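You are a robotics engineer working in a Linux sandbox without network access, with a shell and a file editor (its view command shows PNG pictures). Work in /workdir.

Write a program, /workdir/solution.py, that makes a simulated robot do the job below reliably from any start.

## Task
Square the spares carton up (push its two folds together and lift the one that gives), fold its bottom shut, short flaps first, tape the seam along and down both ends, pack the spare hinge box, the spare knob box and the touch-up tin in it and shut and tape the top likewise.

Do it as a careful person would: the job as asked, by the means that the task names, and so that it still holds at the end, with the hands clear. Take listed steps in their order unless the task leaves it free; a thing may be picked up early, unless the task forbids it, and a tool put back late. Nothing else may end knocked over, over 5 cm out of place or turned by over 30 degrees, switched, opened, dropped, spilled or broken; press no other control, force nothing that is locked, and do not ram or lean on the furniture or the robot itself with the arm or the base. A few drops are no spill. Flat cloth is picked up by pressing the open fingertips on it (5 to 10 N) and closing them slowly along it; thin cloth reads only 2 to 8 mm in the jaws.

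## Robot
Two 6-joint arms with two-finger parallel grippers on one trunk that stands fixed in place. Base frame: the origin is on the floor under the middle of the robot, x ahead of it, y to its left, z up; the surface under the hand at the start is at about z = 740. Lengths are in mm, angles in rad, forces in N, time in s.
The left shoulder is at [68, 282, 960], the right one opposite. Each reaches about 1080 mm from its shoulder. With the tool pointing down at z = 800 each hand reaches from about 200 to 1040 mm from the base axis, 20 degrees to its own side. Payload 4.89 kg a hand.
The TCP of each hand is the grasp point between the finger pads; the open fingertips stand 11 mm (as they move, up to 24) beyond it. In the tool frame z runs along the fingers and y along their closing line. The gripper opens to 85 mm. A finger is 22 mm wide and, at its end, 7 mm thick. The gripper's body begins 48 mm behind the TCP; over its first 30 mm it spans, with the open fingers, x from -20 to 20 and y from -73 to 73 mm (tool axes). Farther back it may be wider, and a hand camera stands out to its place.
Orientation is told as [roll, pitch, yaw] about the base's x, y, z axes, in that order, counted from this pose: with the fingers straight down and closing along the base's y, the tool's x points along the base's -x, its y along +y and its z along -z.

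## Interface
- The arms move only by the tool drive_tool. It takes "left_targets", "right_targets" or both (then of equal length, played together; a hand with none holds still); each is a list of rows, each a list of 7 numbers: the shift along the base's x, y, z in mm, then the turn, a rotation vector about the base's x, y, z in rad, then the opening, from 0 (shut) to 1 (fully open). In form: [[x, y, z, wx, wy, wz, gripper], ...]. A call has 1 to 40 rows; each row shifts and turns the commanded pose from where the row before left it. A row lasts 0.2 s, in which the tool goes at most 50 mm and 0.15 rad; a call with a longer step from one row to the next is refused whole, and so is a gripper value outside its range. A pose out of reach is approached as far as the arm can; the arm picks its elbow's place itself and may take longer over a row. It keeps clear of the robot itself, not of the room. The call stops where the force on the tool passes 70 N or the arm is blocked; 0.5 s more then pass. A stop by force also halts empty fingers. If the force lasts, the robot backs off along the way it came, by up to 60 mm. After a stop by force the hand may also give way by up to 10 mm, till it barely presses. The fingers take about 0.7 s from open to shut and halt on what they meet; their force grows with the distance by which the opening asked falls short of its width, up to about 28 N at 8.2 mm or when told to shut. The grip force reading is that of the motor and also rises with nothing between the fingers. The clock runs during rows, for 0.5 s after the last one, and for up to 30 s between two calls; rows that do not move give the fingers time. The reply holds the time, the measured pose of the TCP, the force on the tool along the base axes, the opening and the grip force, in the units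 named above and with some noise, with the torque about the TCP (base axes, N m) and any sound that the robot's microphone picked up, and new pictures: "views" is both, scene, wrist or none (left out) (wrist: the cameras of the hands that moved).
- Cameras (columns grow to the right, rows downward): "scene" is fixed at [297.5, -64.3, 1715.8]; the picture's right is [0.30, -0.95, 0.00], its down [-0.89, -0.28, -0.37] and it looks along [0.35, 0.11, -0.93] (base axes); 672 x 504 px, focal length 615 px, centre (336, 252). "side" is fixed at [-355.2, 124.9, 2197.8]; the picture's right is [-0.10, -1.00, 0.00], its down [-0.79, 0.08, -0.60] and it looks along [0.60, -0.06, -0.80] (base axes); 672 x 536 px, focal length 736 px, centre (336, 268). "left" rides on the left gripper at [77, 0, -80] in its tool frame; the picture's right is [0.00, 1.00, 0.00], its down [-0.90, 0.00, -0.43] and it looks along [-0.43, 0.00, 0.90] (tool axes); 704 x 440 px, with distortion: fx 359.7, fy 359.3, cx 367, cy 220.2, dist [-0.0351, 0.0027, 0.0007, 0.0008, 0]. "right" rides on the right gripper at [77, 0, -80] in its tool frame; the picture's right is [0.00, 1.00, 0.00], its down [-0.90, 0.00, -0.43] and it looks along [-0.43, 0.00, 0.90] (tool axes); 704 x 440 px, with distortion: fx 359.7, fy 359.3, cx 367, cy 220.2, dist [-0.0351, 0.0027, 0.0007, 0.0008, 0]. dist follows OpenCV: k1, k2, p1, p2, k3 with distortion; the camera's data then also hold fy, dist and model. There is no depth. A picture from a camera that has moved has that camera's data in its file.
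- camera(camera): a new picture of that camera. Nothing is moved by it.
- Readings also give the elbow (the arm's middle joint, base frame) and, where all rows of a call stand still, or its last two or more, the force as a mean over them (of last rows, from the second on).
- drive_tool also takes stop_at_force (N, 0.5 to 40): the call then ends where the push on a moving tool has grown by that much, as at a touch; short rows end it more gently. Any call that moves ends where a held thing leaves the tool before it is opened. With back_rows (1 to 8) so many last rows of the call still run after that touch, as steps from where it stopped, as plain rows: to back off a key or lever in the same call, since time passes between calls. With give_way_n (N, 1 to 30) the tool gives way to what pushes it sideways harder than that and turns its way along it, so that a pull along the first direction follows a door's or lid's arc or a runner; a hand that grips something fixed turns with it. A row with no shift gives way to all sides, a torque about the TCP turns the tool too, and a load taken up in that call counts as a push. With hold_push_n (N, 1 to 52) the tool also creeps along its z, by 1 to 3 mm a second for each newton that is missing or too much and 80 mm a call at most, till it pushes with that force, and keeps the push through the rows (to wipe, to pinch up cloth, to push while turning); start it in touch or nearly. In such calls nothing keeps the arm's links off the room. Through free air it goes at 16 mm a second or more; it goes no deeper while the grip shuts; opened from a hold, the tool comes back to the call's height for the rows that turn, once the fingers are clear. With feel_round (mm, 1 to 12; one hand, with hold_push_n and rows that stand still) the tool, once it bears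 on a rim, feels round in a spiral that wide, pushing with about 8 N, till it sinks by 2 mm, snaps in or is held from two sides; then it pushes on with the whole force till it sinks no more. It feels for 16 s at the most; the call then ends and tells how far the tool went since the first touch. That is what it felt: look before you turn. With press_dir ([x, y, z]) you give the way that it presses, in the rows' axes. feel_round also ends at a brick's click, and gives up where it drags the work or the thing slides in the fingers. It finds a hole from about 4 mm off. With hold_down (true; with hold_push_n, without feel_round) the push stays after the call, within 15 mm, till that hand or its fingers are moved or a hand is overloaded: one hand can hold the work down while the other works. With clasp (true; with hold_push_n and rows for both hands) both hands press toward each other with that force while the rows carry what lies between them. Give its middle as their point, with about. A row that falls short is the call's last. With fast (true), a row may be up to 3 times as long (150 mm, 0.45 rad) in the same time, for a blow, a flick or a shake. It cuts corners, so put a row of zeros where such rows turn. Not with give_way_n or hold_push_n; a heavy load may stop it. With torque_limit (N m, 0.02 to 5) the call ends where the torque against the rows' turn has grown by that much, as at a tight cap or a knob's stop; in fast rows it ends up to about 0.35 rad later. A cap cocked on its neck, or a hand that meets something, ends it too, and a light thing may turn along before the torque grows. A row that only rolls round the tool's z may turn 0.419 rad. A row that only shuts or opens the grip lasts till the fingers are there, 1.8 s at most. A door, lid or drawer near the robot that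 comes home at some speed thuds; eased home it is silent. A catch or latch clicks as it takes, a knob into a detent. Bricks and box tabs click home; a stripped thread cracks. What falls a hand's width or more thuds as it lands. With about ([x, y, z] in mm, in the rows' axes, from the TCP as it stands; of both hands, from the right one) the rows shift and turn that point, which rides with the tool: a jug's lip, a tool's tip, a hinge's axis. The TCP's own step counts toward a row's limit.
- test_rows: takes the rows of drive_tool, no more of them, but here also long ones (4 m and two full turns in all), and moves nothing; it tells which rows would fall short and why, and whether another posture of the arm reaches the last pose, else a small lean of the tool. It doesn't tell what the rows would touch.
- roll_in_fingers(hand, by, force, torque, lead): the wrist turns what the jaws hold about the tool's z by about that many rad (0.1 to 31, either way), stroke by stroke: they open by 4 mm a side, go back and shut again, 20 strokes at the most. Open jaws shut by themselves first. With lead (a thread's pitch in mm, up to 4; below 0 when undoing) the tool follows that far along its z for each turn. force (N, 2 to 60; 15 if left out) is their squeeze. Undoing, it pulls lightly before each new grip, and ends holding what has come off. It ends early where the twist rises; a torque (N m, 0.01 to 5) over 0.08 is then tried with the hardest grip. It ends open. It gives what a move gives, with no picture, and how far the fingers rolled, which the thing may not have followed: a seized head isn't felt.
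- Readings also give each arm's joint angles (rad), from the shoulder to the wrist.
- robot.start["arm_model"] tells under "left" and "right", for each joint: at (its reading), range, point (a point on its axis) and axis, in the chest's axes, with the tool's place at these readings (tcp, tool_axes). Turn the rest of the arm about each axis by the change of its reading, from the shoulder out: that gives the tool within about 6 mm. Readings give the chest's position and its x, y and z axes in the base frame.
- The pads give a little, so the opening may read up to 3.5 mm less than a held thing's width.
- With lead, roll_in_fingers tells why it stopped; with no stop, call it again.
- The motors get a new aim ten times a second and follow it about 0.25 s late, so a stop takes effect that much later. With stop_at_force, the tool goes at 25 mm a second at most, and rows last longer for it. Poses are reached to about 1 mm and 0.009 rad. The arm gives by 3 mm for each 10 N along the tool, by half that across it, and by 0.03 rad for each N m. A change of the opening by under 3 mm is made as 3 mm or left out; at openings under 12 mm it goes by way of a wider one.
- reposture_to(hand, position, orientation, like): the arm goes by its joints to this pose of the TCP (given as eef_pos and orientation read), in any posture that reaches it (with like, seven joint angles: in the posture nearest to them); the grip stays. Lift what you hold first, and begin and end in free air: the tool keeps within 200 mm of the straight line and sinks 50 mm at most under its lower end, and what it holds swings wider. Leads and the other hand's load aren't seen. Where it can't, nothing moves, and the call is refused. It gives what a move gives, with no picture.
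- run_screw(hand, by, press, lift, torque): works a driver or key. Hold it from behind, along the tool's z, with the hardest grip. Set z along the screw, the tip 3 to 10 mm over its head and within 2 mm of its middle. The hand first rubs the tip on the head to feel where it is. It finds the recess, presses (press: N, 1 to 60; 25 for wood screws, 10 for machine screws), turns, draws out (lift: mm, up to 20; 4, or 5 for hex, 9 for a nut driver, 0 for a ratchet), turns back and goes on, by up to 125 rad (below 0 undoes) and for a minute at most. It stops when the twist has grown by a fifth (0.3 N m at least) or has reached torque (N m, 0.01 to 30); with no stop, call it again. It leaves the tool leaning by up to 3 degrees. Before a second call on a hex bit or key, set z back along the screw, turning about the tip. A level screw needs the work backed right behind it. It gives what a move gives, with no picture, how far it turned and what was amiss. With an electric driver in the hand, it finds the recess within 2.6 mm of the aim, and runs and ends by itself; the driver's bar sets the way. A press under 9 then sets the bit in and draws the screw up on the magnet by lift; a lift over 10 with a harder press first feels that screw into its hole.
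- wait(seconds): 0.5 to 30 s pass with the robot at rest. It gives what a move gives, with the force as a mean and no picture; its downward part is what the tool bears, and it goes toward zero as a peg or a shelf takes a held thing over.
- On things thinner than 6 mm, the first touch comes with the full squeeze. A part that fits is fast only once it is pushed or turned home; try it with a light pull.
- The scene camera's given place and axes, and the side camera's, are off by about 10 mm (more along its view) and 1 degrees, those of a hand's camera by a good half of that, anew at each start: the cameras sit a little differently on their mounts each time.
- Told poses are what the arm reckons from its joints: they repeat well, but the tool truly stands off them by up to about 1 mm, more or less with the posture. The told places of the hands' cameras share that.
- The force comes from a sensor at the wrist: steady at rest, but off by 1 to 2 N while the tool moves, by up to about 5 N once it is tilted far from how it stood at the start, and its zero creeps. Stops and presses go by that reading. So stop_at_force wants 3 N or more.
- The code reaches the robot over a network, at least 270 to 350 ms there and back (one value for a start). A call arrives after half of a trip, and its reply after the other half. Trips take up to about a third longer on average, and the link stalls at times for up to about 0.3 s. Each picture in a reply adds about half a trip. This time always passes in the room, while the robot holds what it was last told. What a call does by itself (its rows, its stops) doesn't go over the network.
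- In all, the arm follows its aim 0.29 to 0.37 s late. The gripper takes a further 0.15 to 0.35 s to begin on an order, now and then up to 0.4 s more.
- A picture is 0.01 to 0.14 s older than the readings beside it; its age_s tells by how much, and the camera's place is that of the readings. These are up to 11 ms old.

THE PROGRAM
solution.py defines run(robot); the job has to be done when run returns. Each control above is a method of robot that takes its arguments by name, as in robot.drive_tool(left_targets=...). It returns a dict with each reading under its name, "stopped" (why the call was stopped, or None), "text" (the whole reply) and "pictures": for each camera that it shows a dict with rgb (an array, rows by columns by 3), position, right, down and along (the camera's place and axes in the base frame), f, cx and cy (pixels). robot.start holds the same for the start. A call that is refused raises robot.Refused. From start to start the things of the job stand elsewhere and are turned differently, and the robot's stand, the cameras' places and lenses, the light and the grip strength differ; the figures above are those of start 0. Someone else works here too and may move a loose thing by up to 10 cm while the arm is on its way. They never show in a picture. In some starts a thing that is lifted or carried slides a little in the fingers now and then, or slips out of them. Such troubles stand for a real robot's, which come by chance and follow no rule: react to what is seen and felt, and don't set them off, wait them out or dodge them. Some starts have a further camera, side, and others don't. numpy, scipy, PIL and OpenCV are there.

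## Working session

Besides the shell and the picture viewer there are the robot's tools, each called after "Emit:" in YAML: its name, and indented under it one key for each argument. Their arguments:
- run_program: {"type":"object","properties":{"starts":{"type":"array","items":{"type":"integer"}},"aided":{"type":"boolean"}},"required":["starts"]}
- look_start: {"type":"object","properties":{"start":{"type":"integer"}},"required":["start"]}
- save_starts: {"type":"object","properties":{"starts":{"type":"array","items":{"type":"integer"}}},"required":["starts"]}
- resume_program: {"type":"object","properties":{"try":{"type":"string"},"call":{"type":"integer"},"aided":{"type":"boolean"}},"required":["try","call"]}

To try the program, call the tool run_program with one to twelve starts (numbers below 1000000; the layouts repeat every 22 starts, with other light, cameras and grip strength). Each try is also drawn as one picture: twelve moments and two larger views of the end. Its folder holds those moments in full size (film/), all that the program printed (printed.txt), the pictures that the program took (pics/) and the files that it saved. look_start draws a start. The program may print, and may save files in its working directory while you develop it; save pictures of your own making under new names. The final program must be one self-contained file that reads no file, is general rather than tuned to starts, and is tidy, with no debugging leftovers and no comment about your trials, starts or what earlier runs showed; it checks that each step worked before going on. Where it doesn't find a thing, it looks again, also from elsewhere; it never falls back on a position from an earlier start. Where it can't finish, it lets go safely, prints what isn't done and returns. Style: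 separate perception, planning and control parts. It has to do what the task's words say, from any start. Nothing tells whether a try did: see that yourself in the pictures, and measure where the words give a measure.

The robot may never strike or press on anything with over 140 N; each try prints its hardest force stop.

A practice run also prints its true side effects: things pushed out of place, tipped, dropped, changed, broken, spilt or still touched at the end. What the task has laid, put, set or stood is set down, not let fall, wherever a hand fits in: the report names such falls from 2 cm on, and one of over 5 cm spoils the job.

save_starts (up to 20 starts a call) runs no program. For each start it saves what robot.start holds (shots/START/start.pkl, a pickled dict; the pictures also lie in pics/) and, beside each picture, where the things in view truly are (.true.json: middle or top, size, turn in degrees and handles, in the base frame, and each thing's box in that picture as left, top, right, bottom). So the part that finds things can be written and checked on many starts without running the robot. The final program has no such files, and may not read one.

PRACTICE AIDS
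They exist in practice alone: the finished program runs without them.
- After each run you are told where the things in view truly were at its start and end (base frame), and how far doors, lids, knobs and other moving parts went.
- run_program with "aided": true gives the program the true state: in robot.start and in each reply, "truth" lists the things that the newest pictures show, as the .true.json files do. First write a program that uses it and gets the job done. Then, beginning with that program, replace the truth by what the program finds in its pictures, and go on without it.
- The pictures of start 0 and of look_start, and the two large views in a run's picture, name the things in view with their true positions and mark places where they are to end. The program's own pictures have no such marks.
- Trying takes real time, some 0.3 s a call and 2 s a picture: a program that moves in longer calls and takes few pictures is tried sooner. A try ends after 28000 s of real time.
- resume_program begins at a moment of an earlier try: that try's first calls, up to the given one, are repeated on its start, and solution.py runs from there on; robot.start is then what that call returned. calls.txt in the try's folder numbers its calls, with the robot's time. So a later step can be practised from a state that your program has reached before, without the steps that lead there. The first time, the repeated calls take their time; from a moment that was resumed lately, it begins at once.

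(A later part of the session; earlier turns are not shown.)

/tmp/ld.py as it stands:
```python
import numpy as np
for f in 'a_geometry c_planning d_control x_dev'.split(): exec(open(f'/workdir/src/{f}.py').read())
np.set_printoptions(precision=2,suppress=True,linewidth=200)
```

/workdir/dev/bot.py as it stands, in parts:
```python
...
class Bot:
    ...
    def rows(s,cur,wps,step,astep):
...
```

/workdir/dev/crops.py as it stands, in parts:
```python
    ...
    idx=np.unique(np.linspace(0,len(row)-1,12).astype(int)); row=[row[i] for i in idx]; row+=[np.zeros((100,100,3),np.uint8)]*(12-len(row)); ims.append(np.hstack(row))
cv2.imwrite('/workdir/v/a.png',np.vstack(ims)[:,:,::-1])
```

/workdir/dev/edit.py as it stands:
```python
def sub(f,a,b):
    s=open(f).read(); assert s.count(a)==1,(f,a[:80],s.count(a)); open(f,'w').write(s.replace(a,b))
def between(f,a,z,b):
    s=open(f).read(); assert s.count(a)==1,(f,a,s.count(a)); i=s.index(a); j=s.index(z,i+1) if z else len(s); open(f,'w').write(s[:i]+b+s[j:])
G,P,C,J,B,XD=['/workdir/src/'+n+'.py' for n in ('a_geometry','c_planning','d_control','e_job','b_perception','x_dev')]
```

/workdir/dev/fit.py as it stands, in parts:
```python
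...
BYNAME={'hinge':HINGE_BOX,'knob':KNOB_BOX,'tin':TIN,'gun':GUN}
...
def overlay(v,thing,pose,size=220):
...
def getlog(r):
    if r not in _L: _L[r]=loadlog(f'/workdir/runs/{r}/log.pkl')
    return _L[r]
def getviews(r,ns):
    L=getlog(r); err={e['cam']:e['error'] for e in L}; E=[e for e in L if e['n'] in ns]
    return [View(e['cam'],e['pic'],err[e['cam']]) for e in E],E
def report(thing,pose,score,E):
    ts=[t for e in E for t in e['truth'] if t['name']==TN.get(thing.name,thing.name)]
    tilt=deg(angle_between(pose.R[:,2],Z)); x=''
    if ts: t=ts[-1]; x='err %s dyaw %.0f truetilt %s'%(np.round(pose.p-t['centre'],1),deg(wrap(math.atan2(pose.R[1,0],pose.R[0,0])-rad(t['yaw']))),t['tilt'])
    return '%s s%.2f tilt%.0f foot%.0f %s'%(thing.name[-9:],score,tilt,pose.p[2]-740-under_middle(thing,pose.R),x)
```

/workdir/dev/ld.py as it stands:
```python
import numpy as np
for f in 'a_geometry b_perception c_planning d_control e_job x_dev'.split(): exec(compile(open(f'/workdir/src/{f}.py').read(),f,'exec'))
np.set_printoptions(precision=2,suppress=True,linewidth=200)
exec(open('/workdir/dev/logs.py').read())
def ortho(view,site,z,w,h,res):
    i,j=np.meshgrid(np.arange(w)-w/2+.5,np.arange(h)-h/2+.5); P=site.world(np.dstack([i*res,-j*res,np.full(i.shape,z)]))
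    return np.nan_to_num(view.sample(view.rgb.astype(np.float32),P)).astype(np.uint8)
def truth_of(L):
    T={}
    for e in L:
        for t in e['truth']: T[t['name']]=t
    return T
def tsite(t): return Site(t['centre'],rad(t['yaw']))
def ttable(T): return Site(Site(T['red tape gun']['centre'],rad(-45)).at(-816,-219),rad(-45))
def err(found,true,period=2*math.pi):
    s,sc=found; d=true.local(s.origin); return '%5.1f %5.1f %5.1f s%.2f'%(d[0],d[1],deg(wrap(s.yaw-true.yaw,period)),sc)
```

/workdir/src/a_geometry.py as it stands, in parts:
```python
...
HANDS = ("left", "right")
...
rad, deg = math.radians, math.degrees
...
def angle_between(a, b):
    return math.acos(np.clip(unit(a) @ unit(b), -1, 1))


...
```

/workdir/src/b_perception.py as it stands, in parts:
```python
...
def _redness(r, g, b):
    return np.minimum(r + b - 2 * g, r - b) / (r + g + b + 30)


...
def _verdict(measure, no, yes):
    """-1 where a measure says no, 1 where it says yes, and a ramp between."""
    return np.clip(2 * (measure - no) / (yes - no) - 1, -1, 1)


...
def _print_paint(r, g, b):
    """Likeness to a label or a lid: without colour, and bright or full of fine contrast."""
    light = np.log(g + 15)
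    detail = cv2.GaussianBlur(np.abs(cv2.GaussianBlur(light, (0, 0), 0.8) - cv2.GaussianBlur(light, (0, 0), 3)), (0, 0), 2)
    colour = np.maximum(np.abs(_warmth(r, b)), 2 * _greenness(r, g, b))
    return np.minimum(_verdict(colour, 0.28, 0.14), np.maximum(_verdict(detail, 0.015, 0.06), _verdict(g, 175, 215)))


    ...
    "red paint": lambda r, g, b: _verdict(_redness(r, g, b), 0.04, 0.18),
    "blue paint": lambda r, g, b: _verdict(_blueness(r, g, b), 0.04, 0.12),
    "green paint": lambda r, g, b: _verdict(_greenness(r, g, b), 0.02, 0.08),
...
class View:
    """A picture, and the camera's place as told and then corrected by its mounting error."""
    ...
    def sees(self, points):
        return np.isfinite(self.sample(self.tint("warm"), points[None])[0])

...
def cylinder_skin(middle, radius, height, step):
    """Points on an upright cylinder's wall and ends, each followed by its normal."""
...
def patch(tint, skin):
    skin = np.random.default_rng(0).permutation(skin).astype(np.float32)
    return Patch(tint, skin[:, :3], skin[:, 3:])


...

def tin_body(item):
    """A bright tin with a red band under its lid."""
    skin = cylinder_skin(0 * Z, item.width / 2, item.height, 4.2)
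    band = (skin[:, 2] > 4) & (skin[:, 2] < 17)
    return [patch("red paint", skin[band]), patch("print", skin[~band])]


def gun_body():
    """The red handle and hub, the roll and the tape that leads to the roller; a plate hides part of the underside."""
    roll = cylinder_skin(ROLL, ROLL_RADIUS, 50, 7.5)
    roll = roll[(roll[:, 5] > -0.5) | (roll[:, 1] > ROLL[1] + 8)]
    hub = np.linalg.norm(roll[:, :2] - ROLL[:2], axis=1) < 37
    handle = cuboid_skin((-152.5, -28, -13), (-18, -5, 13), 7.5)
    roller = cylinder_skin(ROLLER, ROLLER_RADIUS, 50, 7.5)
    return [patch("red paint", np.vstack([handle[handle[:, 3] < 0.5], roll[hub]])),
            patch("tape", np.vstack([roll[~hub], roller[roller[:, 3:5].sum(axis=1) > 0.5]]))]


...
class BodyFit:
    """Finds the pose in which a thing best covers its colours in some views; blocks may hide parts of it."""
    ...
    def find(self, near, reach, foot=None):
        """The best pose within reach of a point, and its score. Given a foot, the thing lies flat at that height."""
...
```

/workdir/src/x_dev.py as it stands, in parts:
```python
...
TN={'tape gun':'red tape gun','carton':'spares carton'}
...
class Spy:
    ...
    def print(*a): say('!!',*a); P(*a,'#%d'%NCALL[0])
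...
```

```bash
cd /workdir; cp -r src src_ctx6; cat > /tmp/e1.py <<'E'
exec(open('/workdir/dev/edit.py').read())
between(B,'def tin_body(item):','def gun_body','''def tin_body(item):
    """A bright tin with a red band under its lid and a red line at its foot."""
    def stripe(middle, height, step):
        skin = cylinder_skin(Z * middle, item.width / 2 - 0.7, height, step)
        return patch("red stripe", skin[skin[:, 5] == 0])

    skin = cylinder_skin(0 * Z, item.width / 2 - 0.5, item.height, 4.2)
    plain = (skin[:, 5] != 0) | (np.abs(skin[:, 2] + 4) < 10)
    return [stripe(12.7, 7.0, 2.3), stripe(-18.0, 2.0, 4.0), patch("print", skin[plain])]


''')
sub(B,'''    "blue paint":''','''    "red stripe": lambda r, g, b: _verdict(_redness(r, g, b), 0.0, 0.13),
    "blue paint":''')
sub(B,'''    return np.minimum(_verdict(colour, 0.28, 0.14), np.maximum(_verdict(detail, 0.015, 0.06), _verdict(g, 175, 215)))''',
'''    lively = np.maximum(_verdict(detail, 0.015, 0.06), _verdict(g, 175, 215))
    return np.minimum(_verdict(colour, 0.28, 0.14), np.maximum(lively, -0.4))''')
E
python3 /tmp/e1.py; cat > /tmp/t4.py <<'E'
exec(open('/workdir/dev/fit.py').read())
import glob
name=sys.argv[1]; th=BYNAME[name]; tn=TN.get(th.name,th.name); rows=[]
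for f in sorted(glob.glob('/workdir/runs/04[12]_*/log.pkl')):
    r=f.split('/')[-2]; L=getlog(r); err={e['cam']:e['error'] for e in L}
    first=[e for e in L if e['cam'] in HANDS and not e['error'].any()]
    ts=[t for e in first for t in e['truth'] if t['name']==tn]
    if not ts: continue
    c=np.array(ts[-1]['centre'],float); S=[]
    for e in first:
        v=View(e['cam'],e['pic'],err[e['cam']])
        if v.sees(c[None])[0] and any(t['name']==tn for t in e['truth']): S.append((np.linalg.norm(v.position-c),e['n']))
    ns=[n for _,n in sorted(S)[:4]]; V,E=getviews(r,ns); t0=time.time()
    pose,s=BodyFit(th,V,[]).find(c+(60,-50,0),200)
    print(r,[(int(np.linalg.norm(v.position-c)),int(deg(angle_between(v.position-c,Z)))) for v in V],report(th,pose,s,E),'%.1fs'%(time.time()-t0))
    ims=[overlay(v,th,pose,150) for v in V[:4]]; rows.extend(ims+[np.zeros((150,150,3),np.uint8)]*(4-len(ims)))
rows+=[np.zeros((150,150,3),np.uint8)]*(-len(rows)%8)
cv2.imwrite('/workdir/v/a.png',np.vstack([np.hstack(rows[i:i+8]) for i in range(0,len(rows),8)])[:,:,::-1])
E
for n in hinge knob gun tin; do python3 /tmp/t4.py $n; done
```

```text
041_start12 [(455, 22), (679, 64), (568, 46), (543, 60)] hinge box s0.74 tilt7 foot0 err [-0.9  0.4  6.4] dyaw 1 truetilt 0 1.7s
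041_start3 [(508, 18), (439, 15), (645, 62), (497, 57)] hinge box s0.66 tilt7 foot0 err [0.5 0.4 4.6] dyaw -2 truetilt 0 1.4s
041_start9 [(485, 9), (428, 12)] hinge box s0.53 tilt2 foot1 err [-0.3 -1.8  2.4] dyaw 0 truetilt 0 0.9s
042_start12 [(447, 20), (490, 31), (568, 46), (543, 60)] hinge box s0.66 tilt2 foot0 err [0.3 1.9 1.8] dyaw 0 truetilt 0 1.8s
042_start3 [(509, 18), (432, 12), (521, 35), (494, 56)] hinge box s0.44 tilt1 foot0 err [-0.1 -0.   0.7] dyaw -1 truetilt 0 1.8s
042_start44 [(479, 9), (431, 17), (532, 39), (638, 61)] hinge box s0.66 tilt1 foot0 err [0.1 0.5 0.7] dyaw -1 truetilt 0 1.7s
042_start61 [(500, 20), (425, 15), (490, 33)] hinge box s0.50 tilt1 foot0 err [0.2 1.  0.6] dyaw -1 truetilt 0 1.3s
042_start63 [(520, 20), (437, 12), (502, 31), (561, 58)] hinge box s0.46 tilt1 foot-0 err [ 0.4 -0.3  1. ] dyaw -1 truetilt 0 1.6s
042_start65 [(495, 18), (415, 9), (474, 30), (557, 57)] hinge box s0.37 tilt1 foot0 err [ 1.5 -0.1  0.9] dyaw 1 truetilt 0 1.6s
041_start12 [(530, 25), (419, 1), (589, 59)]  knob box s0.51 tilt1 foot0 err [ 2.  -0.5  0.9] dyaw -1 truetilt 0 1.0s
041_start3 [(529, 23), (430, 10), (527, 55)]  knob box s0.41 tilt1 foot0 err [-0.2  1.5  0.6] dyaw -1 truetilt 0 1.0s
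041_start9 [(527, 25), (444, 19), (558, 44), (528, 58)]  knob box s0.61 tilt11 foot-0 err [-0.6 -1.5  4.2] dyaw -8 truetilt 0 1.5s
042_start12 [(531, 25), (422, 5), (508, 34), (591, 59)]  knob box s0.45 tilt1 foot0 err [ 2.1 -0.9  0.7] dyaw -1 truetilt 0 1.2s
042_start3 [(530, 23), (430, 10), (522, 55)]  knob box s0.30 tilt1 foot-0 err [1.4 1.7 0.5] dyaw -1 truetilt 0 0.9s
042_start44 [(563, 32), (446, 22), (477, 30), (570, 61)]  knob box s0.55 tilt3 foot0 err [-0.4 -0.7  2.4] dyaw 0 truetilt 0 1.2s
042_start61 [(527, 26), (409, 0), (483, 31), (555, 42)]  knob box s0.61 tilt1 foot0 err [-0.2  1.1  0.5] dyaw -1 truetilt 0 1.5s
042_start63 [(543, 26), (427, 3), (520, 34), (546, 38)]  knob box s0.43 tilt2 foot-0 err [-1.5 -1.1  1.1] dyaw -0 truetilt 0 1.5s
042_start65 [(434, 19), (556, 42), (484, 32), (545, 60)]  knob box s0.63 tilt2 foot0 err [0.8 1.7 1.2] dyaw -0 truetilt 0 1.4s
041_start12 [] tape gun s0.00 tilt0 foot4  0.0s
041_start3 [(395, 20)] tape gun s0.54 tilt1 foot0 err [ 4.7 -3.1 -4.1] dyaw 0 truetilt 0 0.5s
041_start9 [(392, 20)] tape gun s0.57 tilt2 foot0 err [ 2.2 -0.7 -4.4] dyaw 0 truetilt 0 0.5s
042_start12 [(403, 19)] tape gun s0.46 tilt1 foot0 err [ 2.2 -0.3 -3.3] dyaw 1 truetilt 0 0.5s
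042_start3 [(404, 3)] tape gun s0.51 tilt0 foot-0 err [ 0.9 -3.2 -3.3] dyaw 0 truetilt 0 0.6s
042_start44 [(413, 2)] tape gun s0.51 tilt0 foot0 err [ 1.5 -1.1 -3.6] dyaw 0 truetilt 0 0.7s
042_start61 [(408, 11)] tape gun s0.38 tilt1 foot0 err [ 1.2 -0.4 -3.2] dyaw 0 truetilt 0 0.5s
042_start63 [(406, 10)] tape gun s0.37 tilt1 foot0 err [ 1.5 -1.2 -3.4] dyaw 0 truetilt 0 0.5s
042_start65 [(415, 11)] tape gun s0.28 tilt2 foot0 err [ 4.7  3.7 -3.7] dyaw 0 truetilt 0 0.6s
041_start12 [(452, 22), (412, 49), (420, 25), (474, 55)] ch-up tin s0.66 tilt3 foot1 err [0.9 0.8 1.6] dyaw 38 truetilt 0 2.2s
041_start3 [(493, 31), (508, 57), (598, 48), (593, 63)] ch-up tin s0.51 tilt3 foot1 err [ 1.2 -1.   1.6] dyaw 172 truetilt 0 2.1s
041_start9 [(519, 23), (420, 7), (570, 58)] ch-up tin s0.39 tilt1 foot-0 err [-0.3 -0.3  0.3] dyaw 90 truetilt 0 1.6s
042_start12 [(438, 17), (413, 49), (420, 25), (473, 55)] ch-up tin s0.65 tilt3 foot-0 err [0.4 1.2 1.2] dyaw 146 truetilt 0 2.2s
042_start3 [(477, 27), (454, 21), (508, 57), (589, 62)] ch-up tin s0.59 tilt1 foot-0 err [ 1.5 -1.7  0.6] dyaw -160 truetilt 0 2.1s
042_start44 [(506, 21), (412, 4), (491, 33), (539, 40)] ch-up tin s0.58 tilt0 foot0 err [-0.8 -0.4  0.2] dyaw -101 truetilt 0 2.2s
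042_start61 [(444, 23), (470, 29), (589, 48), (568, 61)] ch-up tin s0.45 tilt3 foot2 err [3.  2.3 3. ] dyaw 67 truetilt 0 2.2s
042_start63 [(401, 41), (400, 49), (407, 47), (412, 21)] ch-up tin s0.51 tilt1 foot-0 err [-2.  -1.6  0.4] dyaw 86 truetilt 0 2.3s
042_start65 [(425, 16), (487, 33), (400, 48), (482, 56)] ch-up tin s0.45 tilt2 foot0 err [0.6 0.4 0.7] dyaw 94 truetilt 0 1.8s
```

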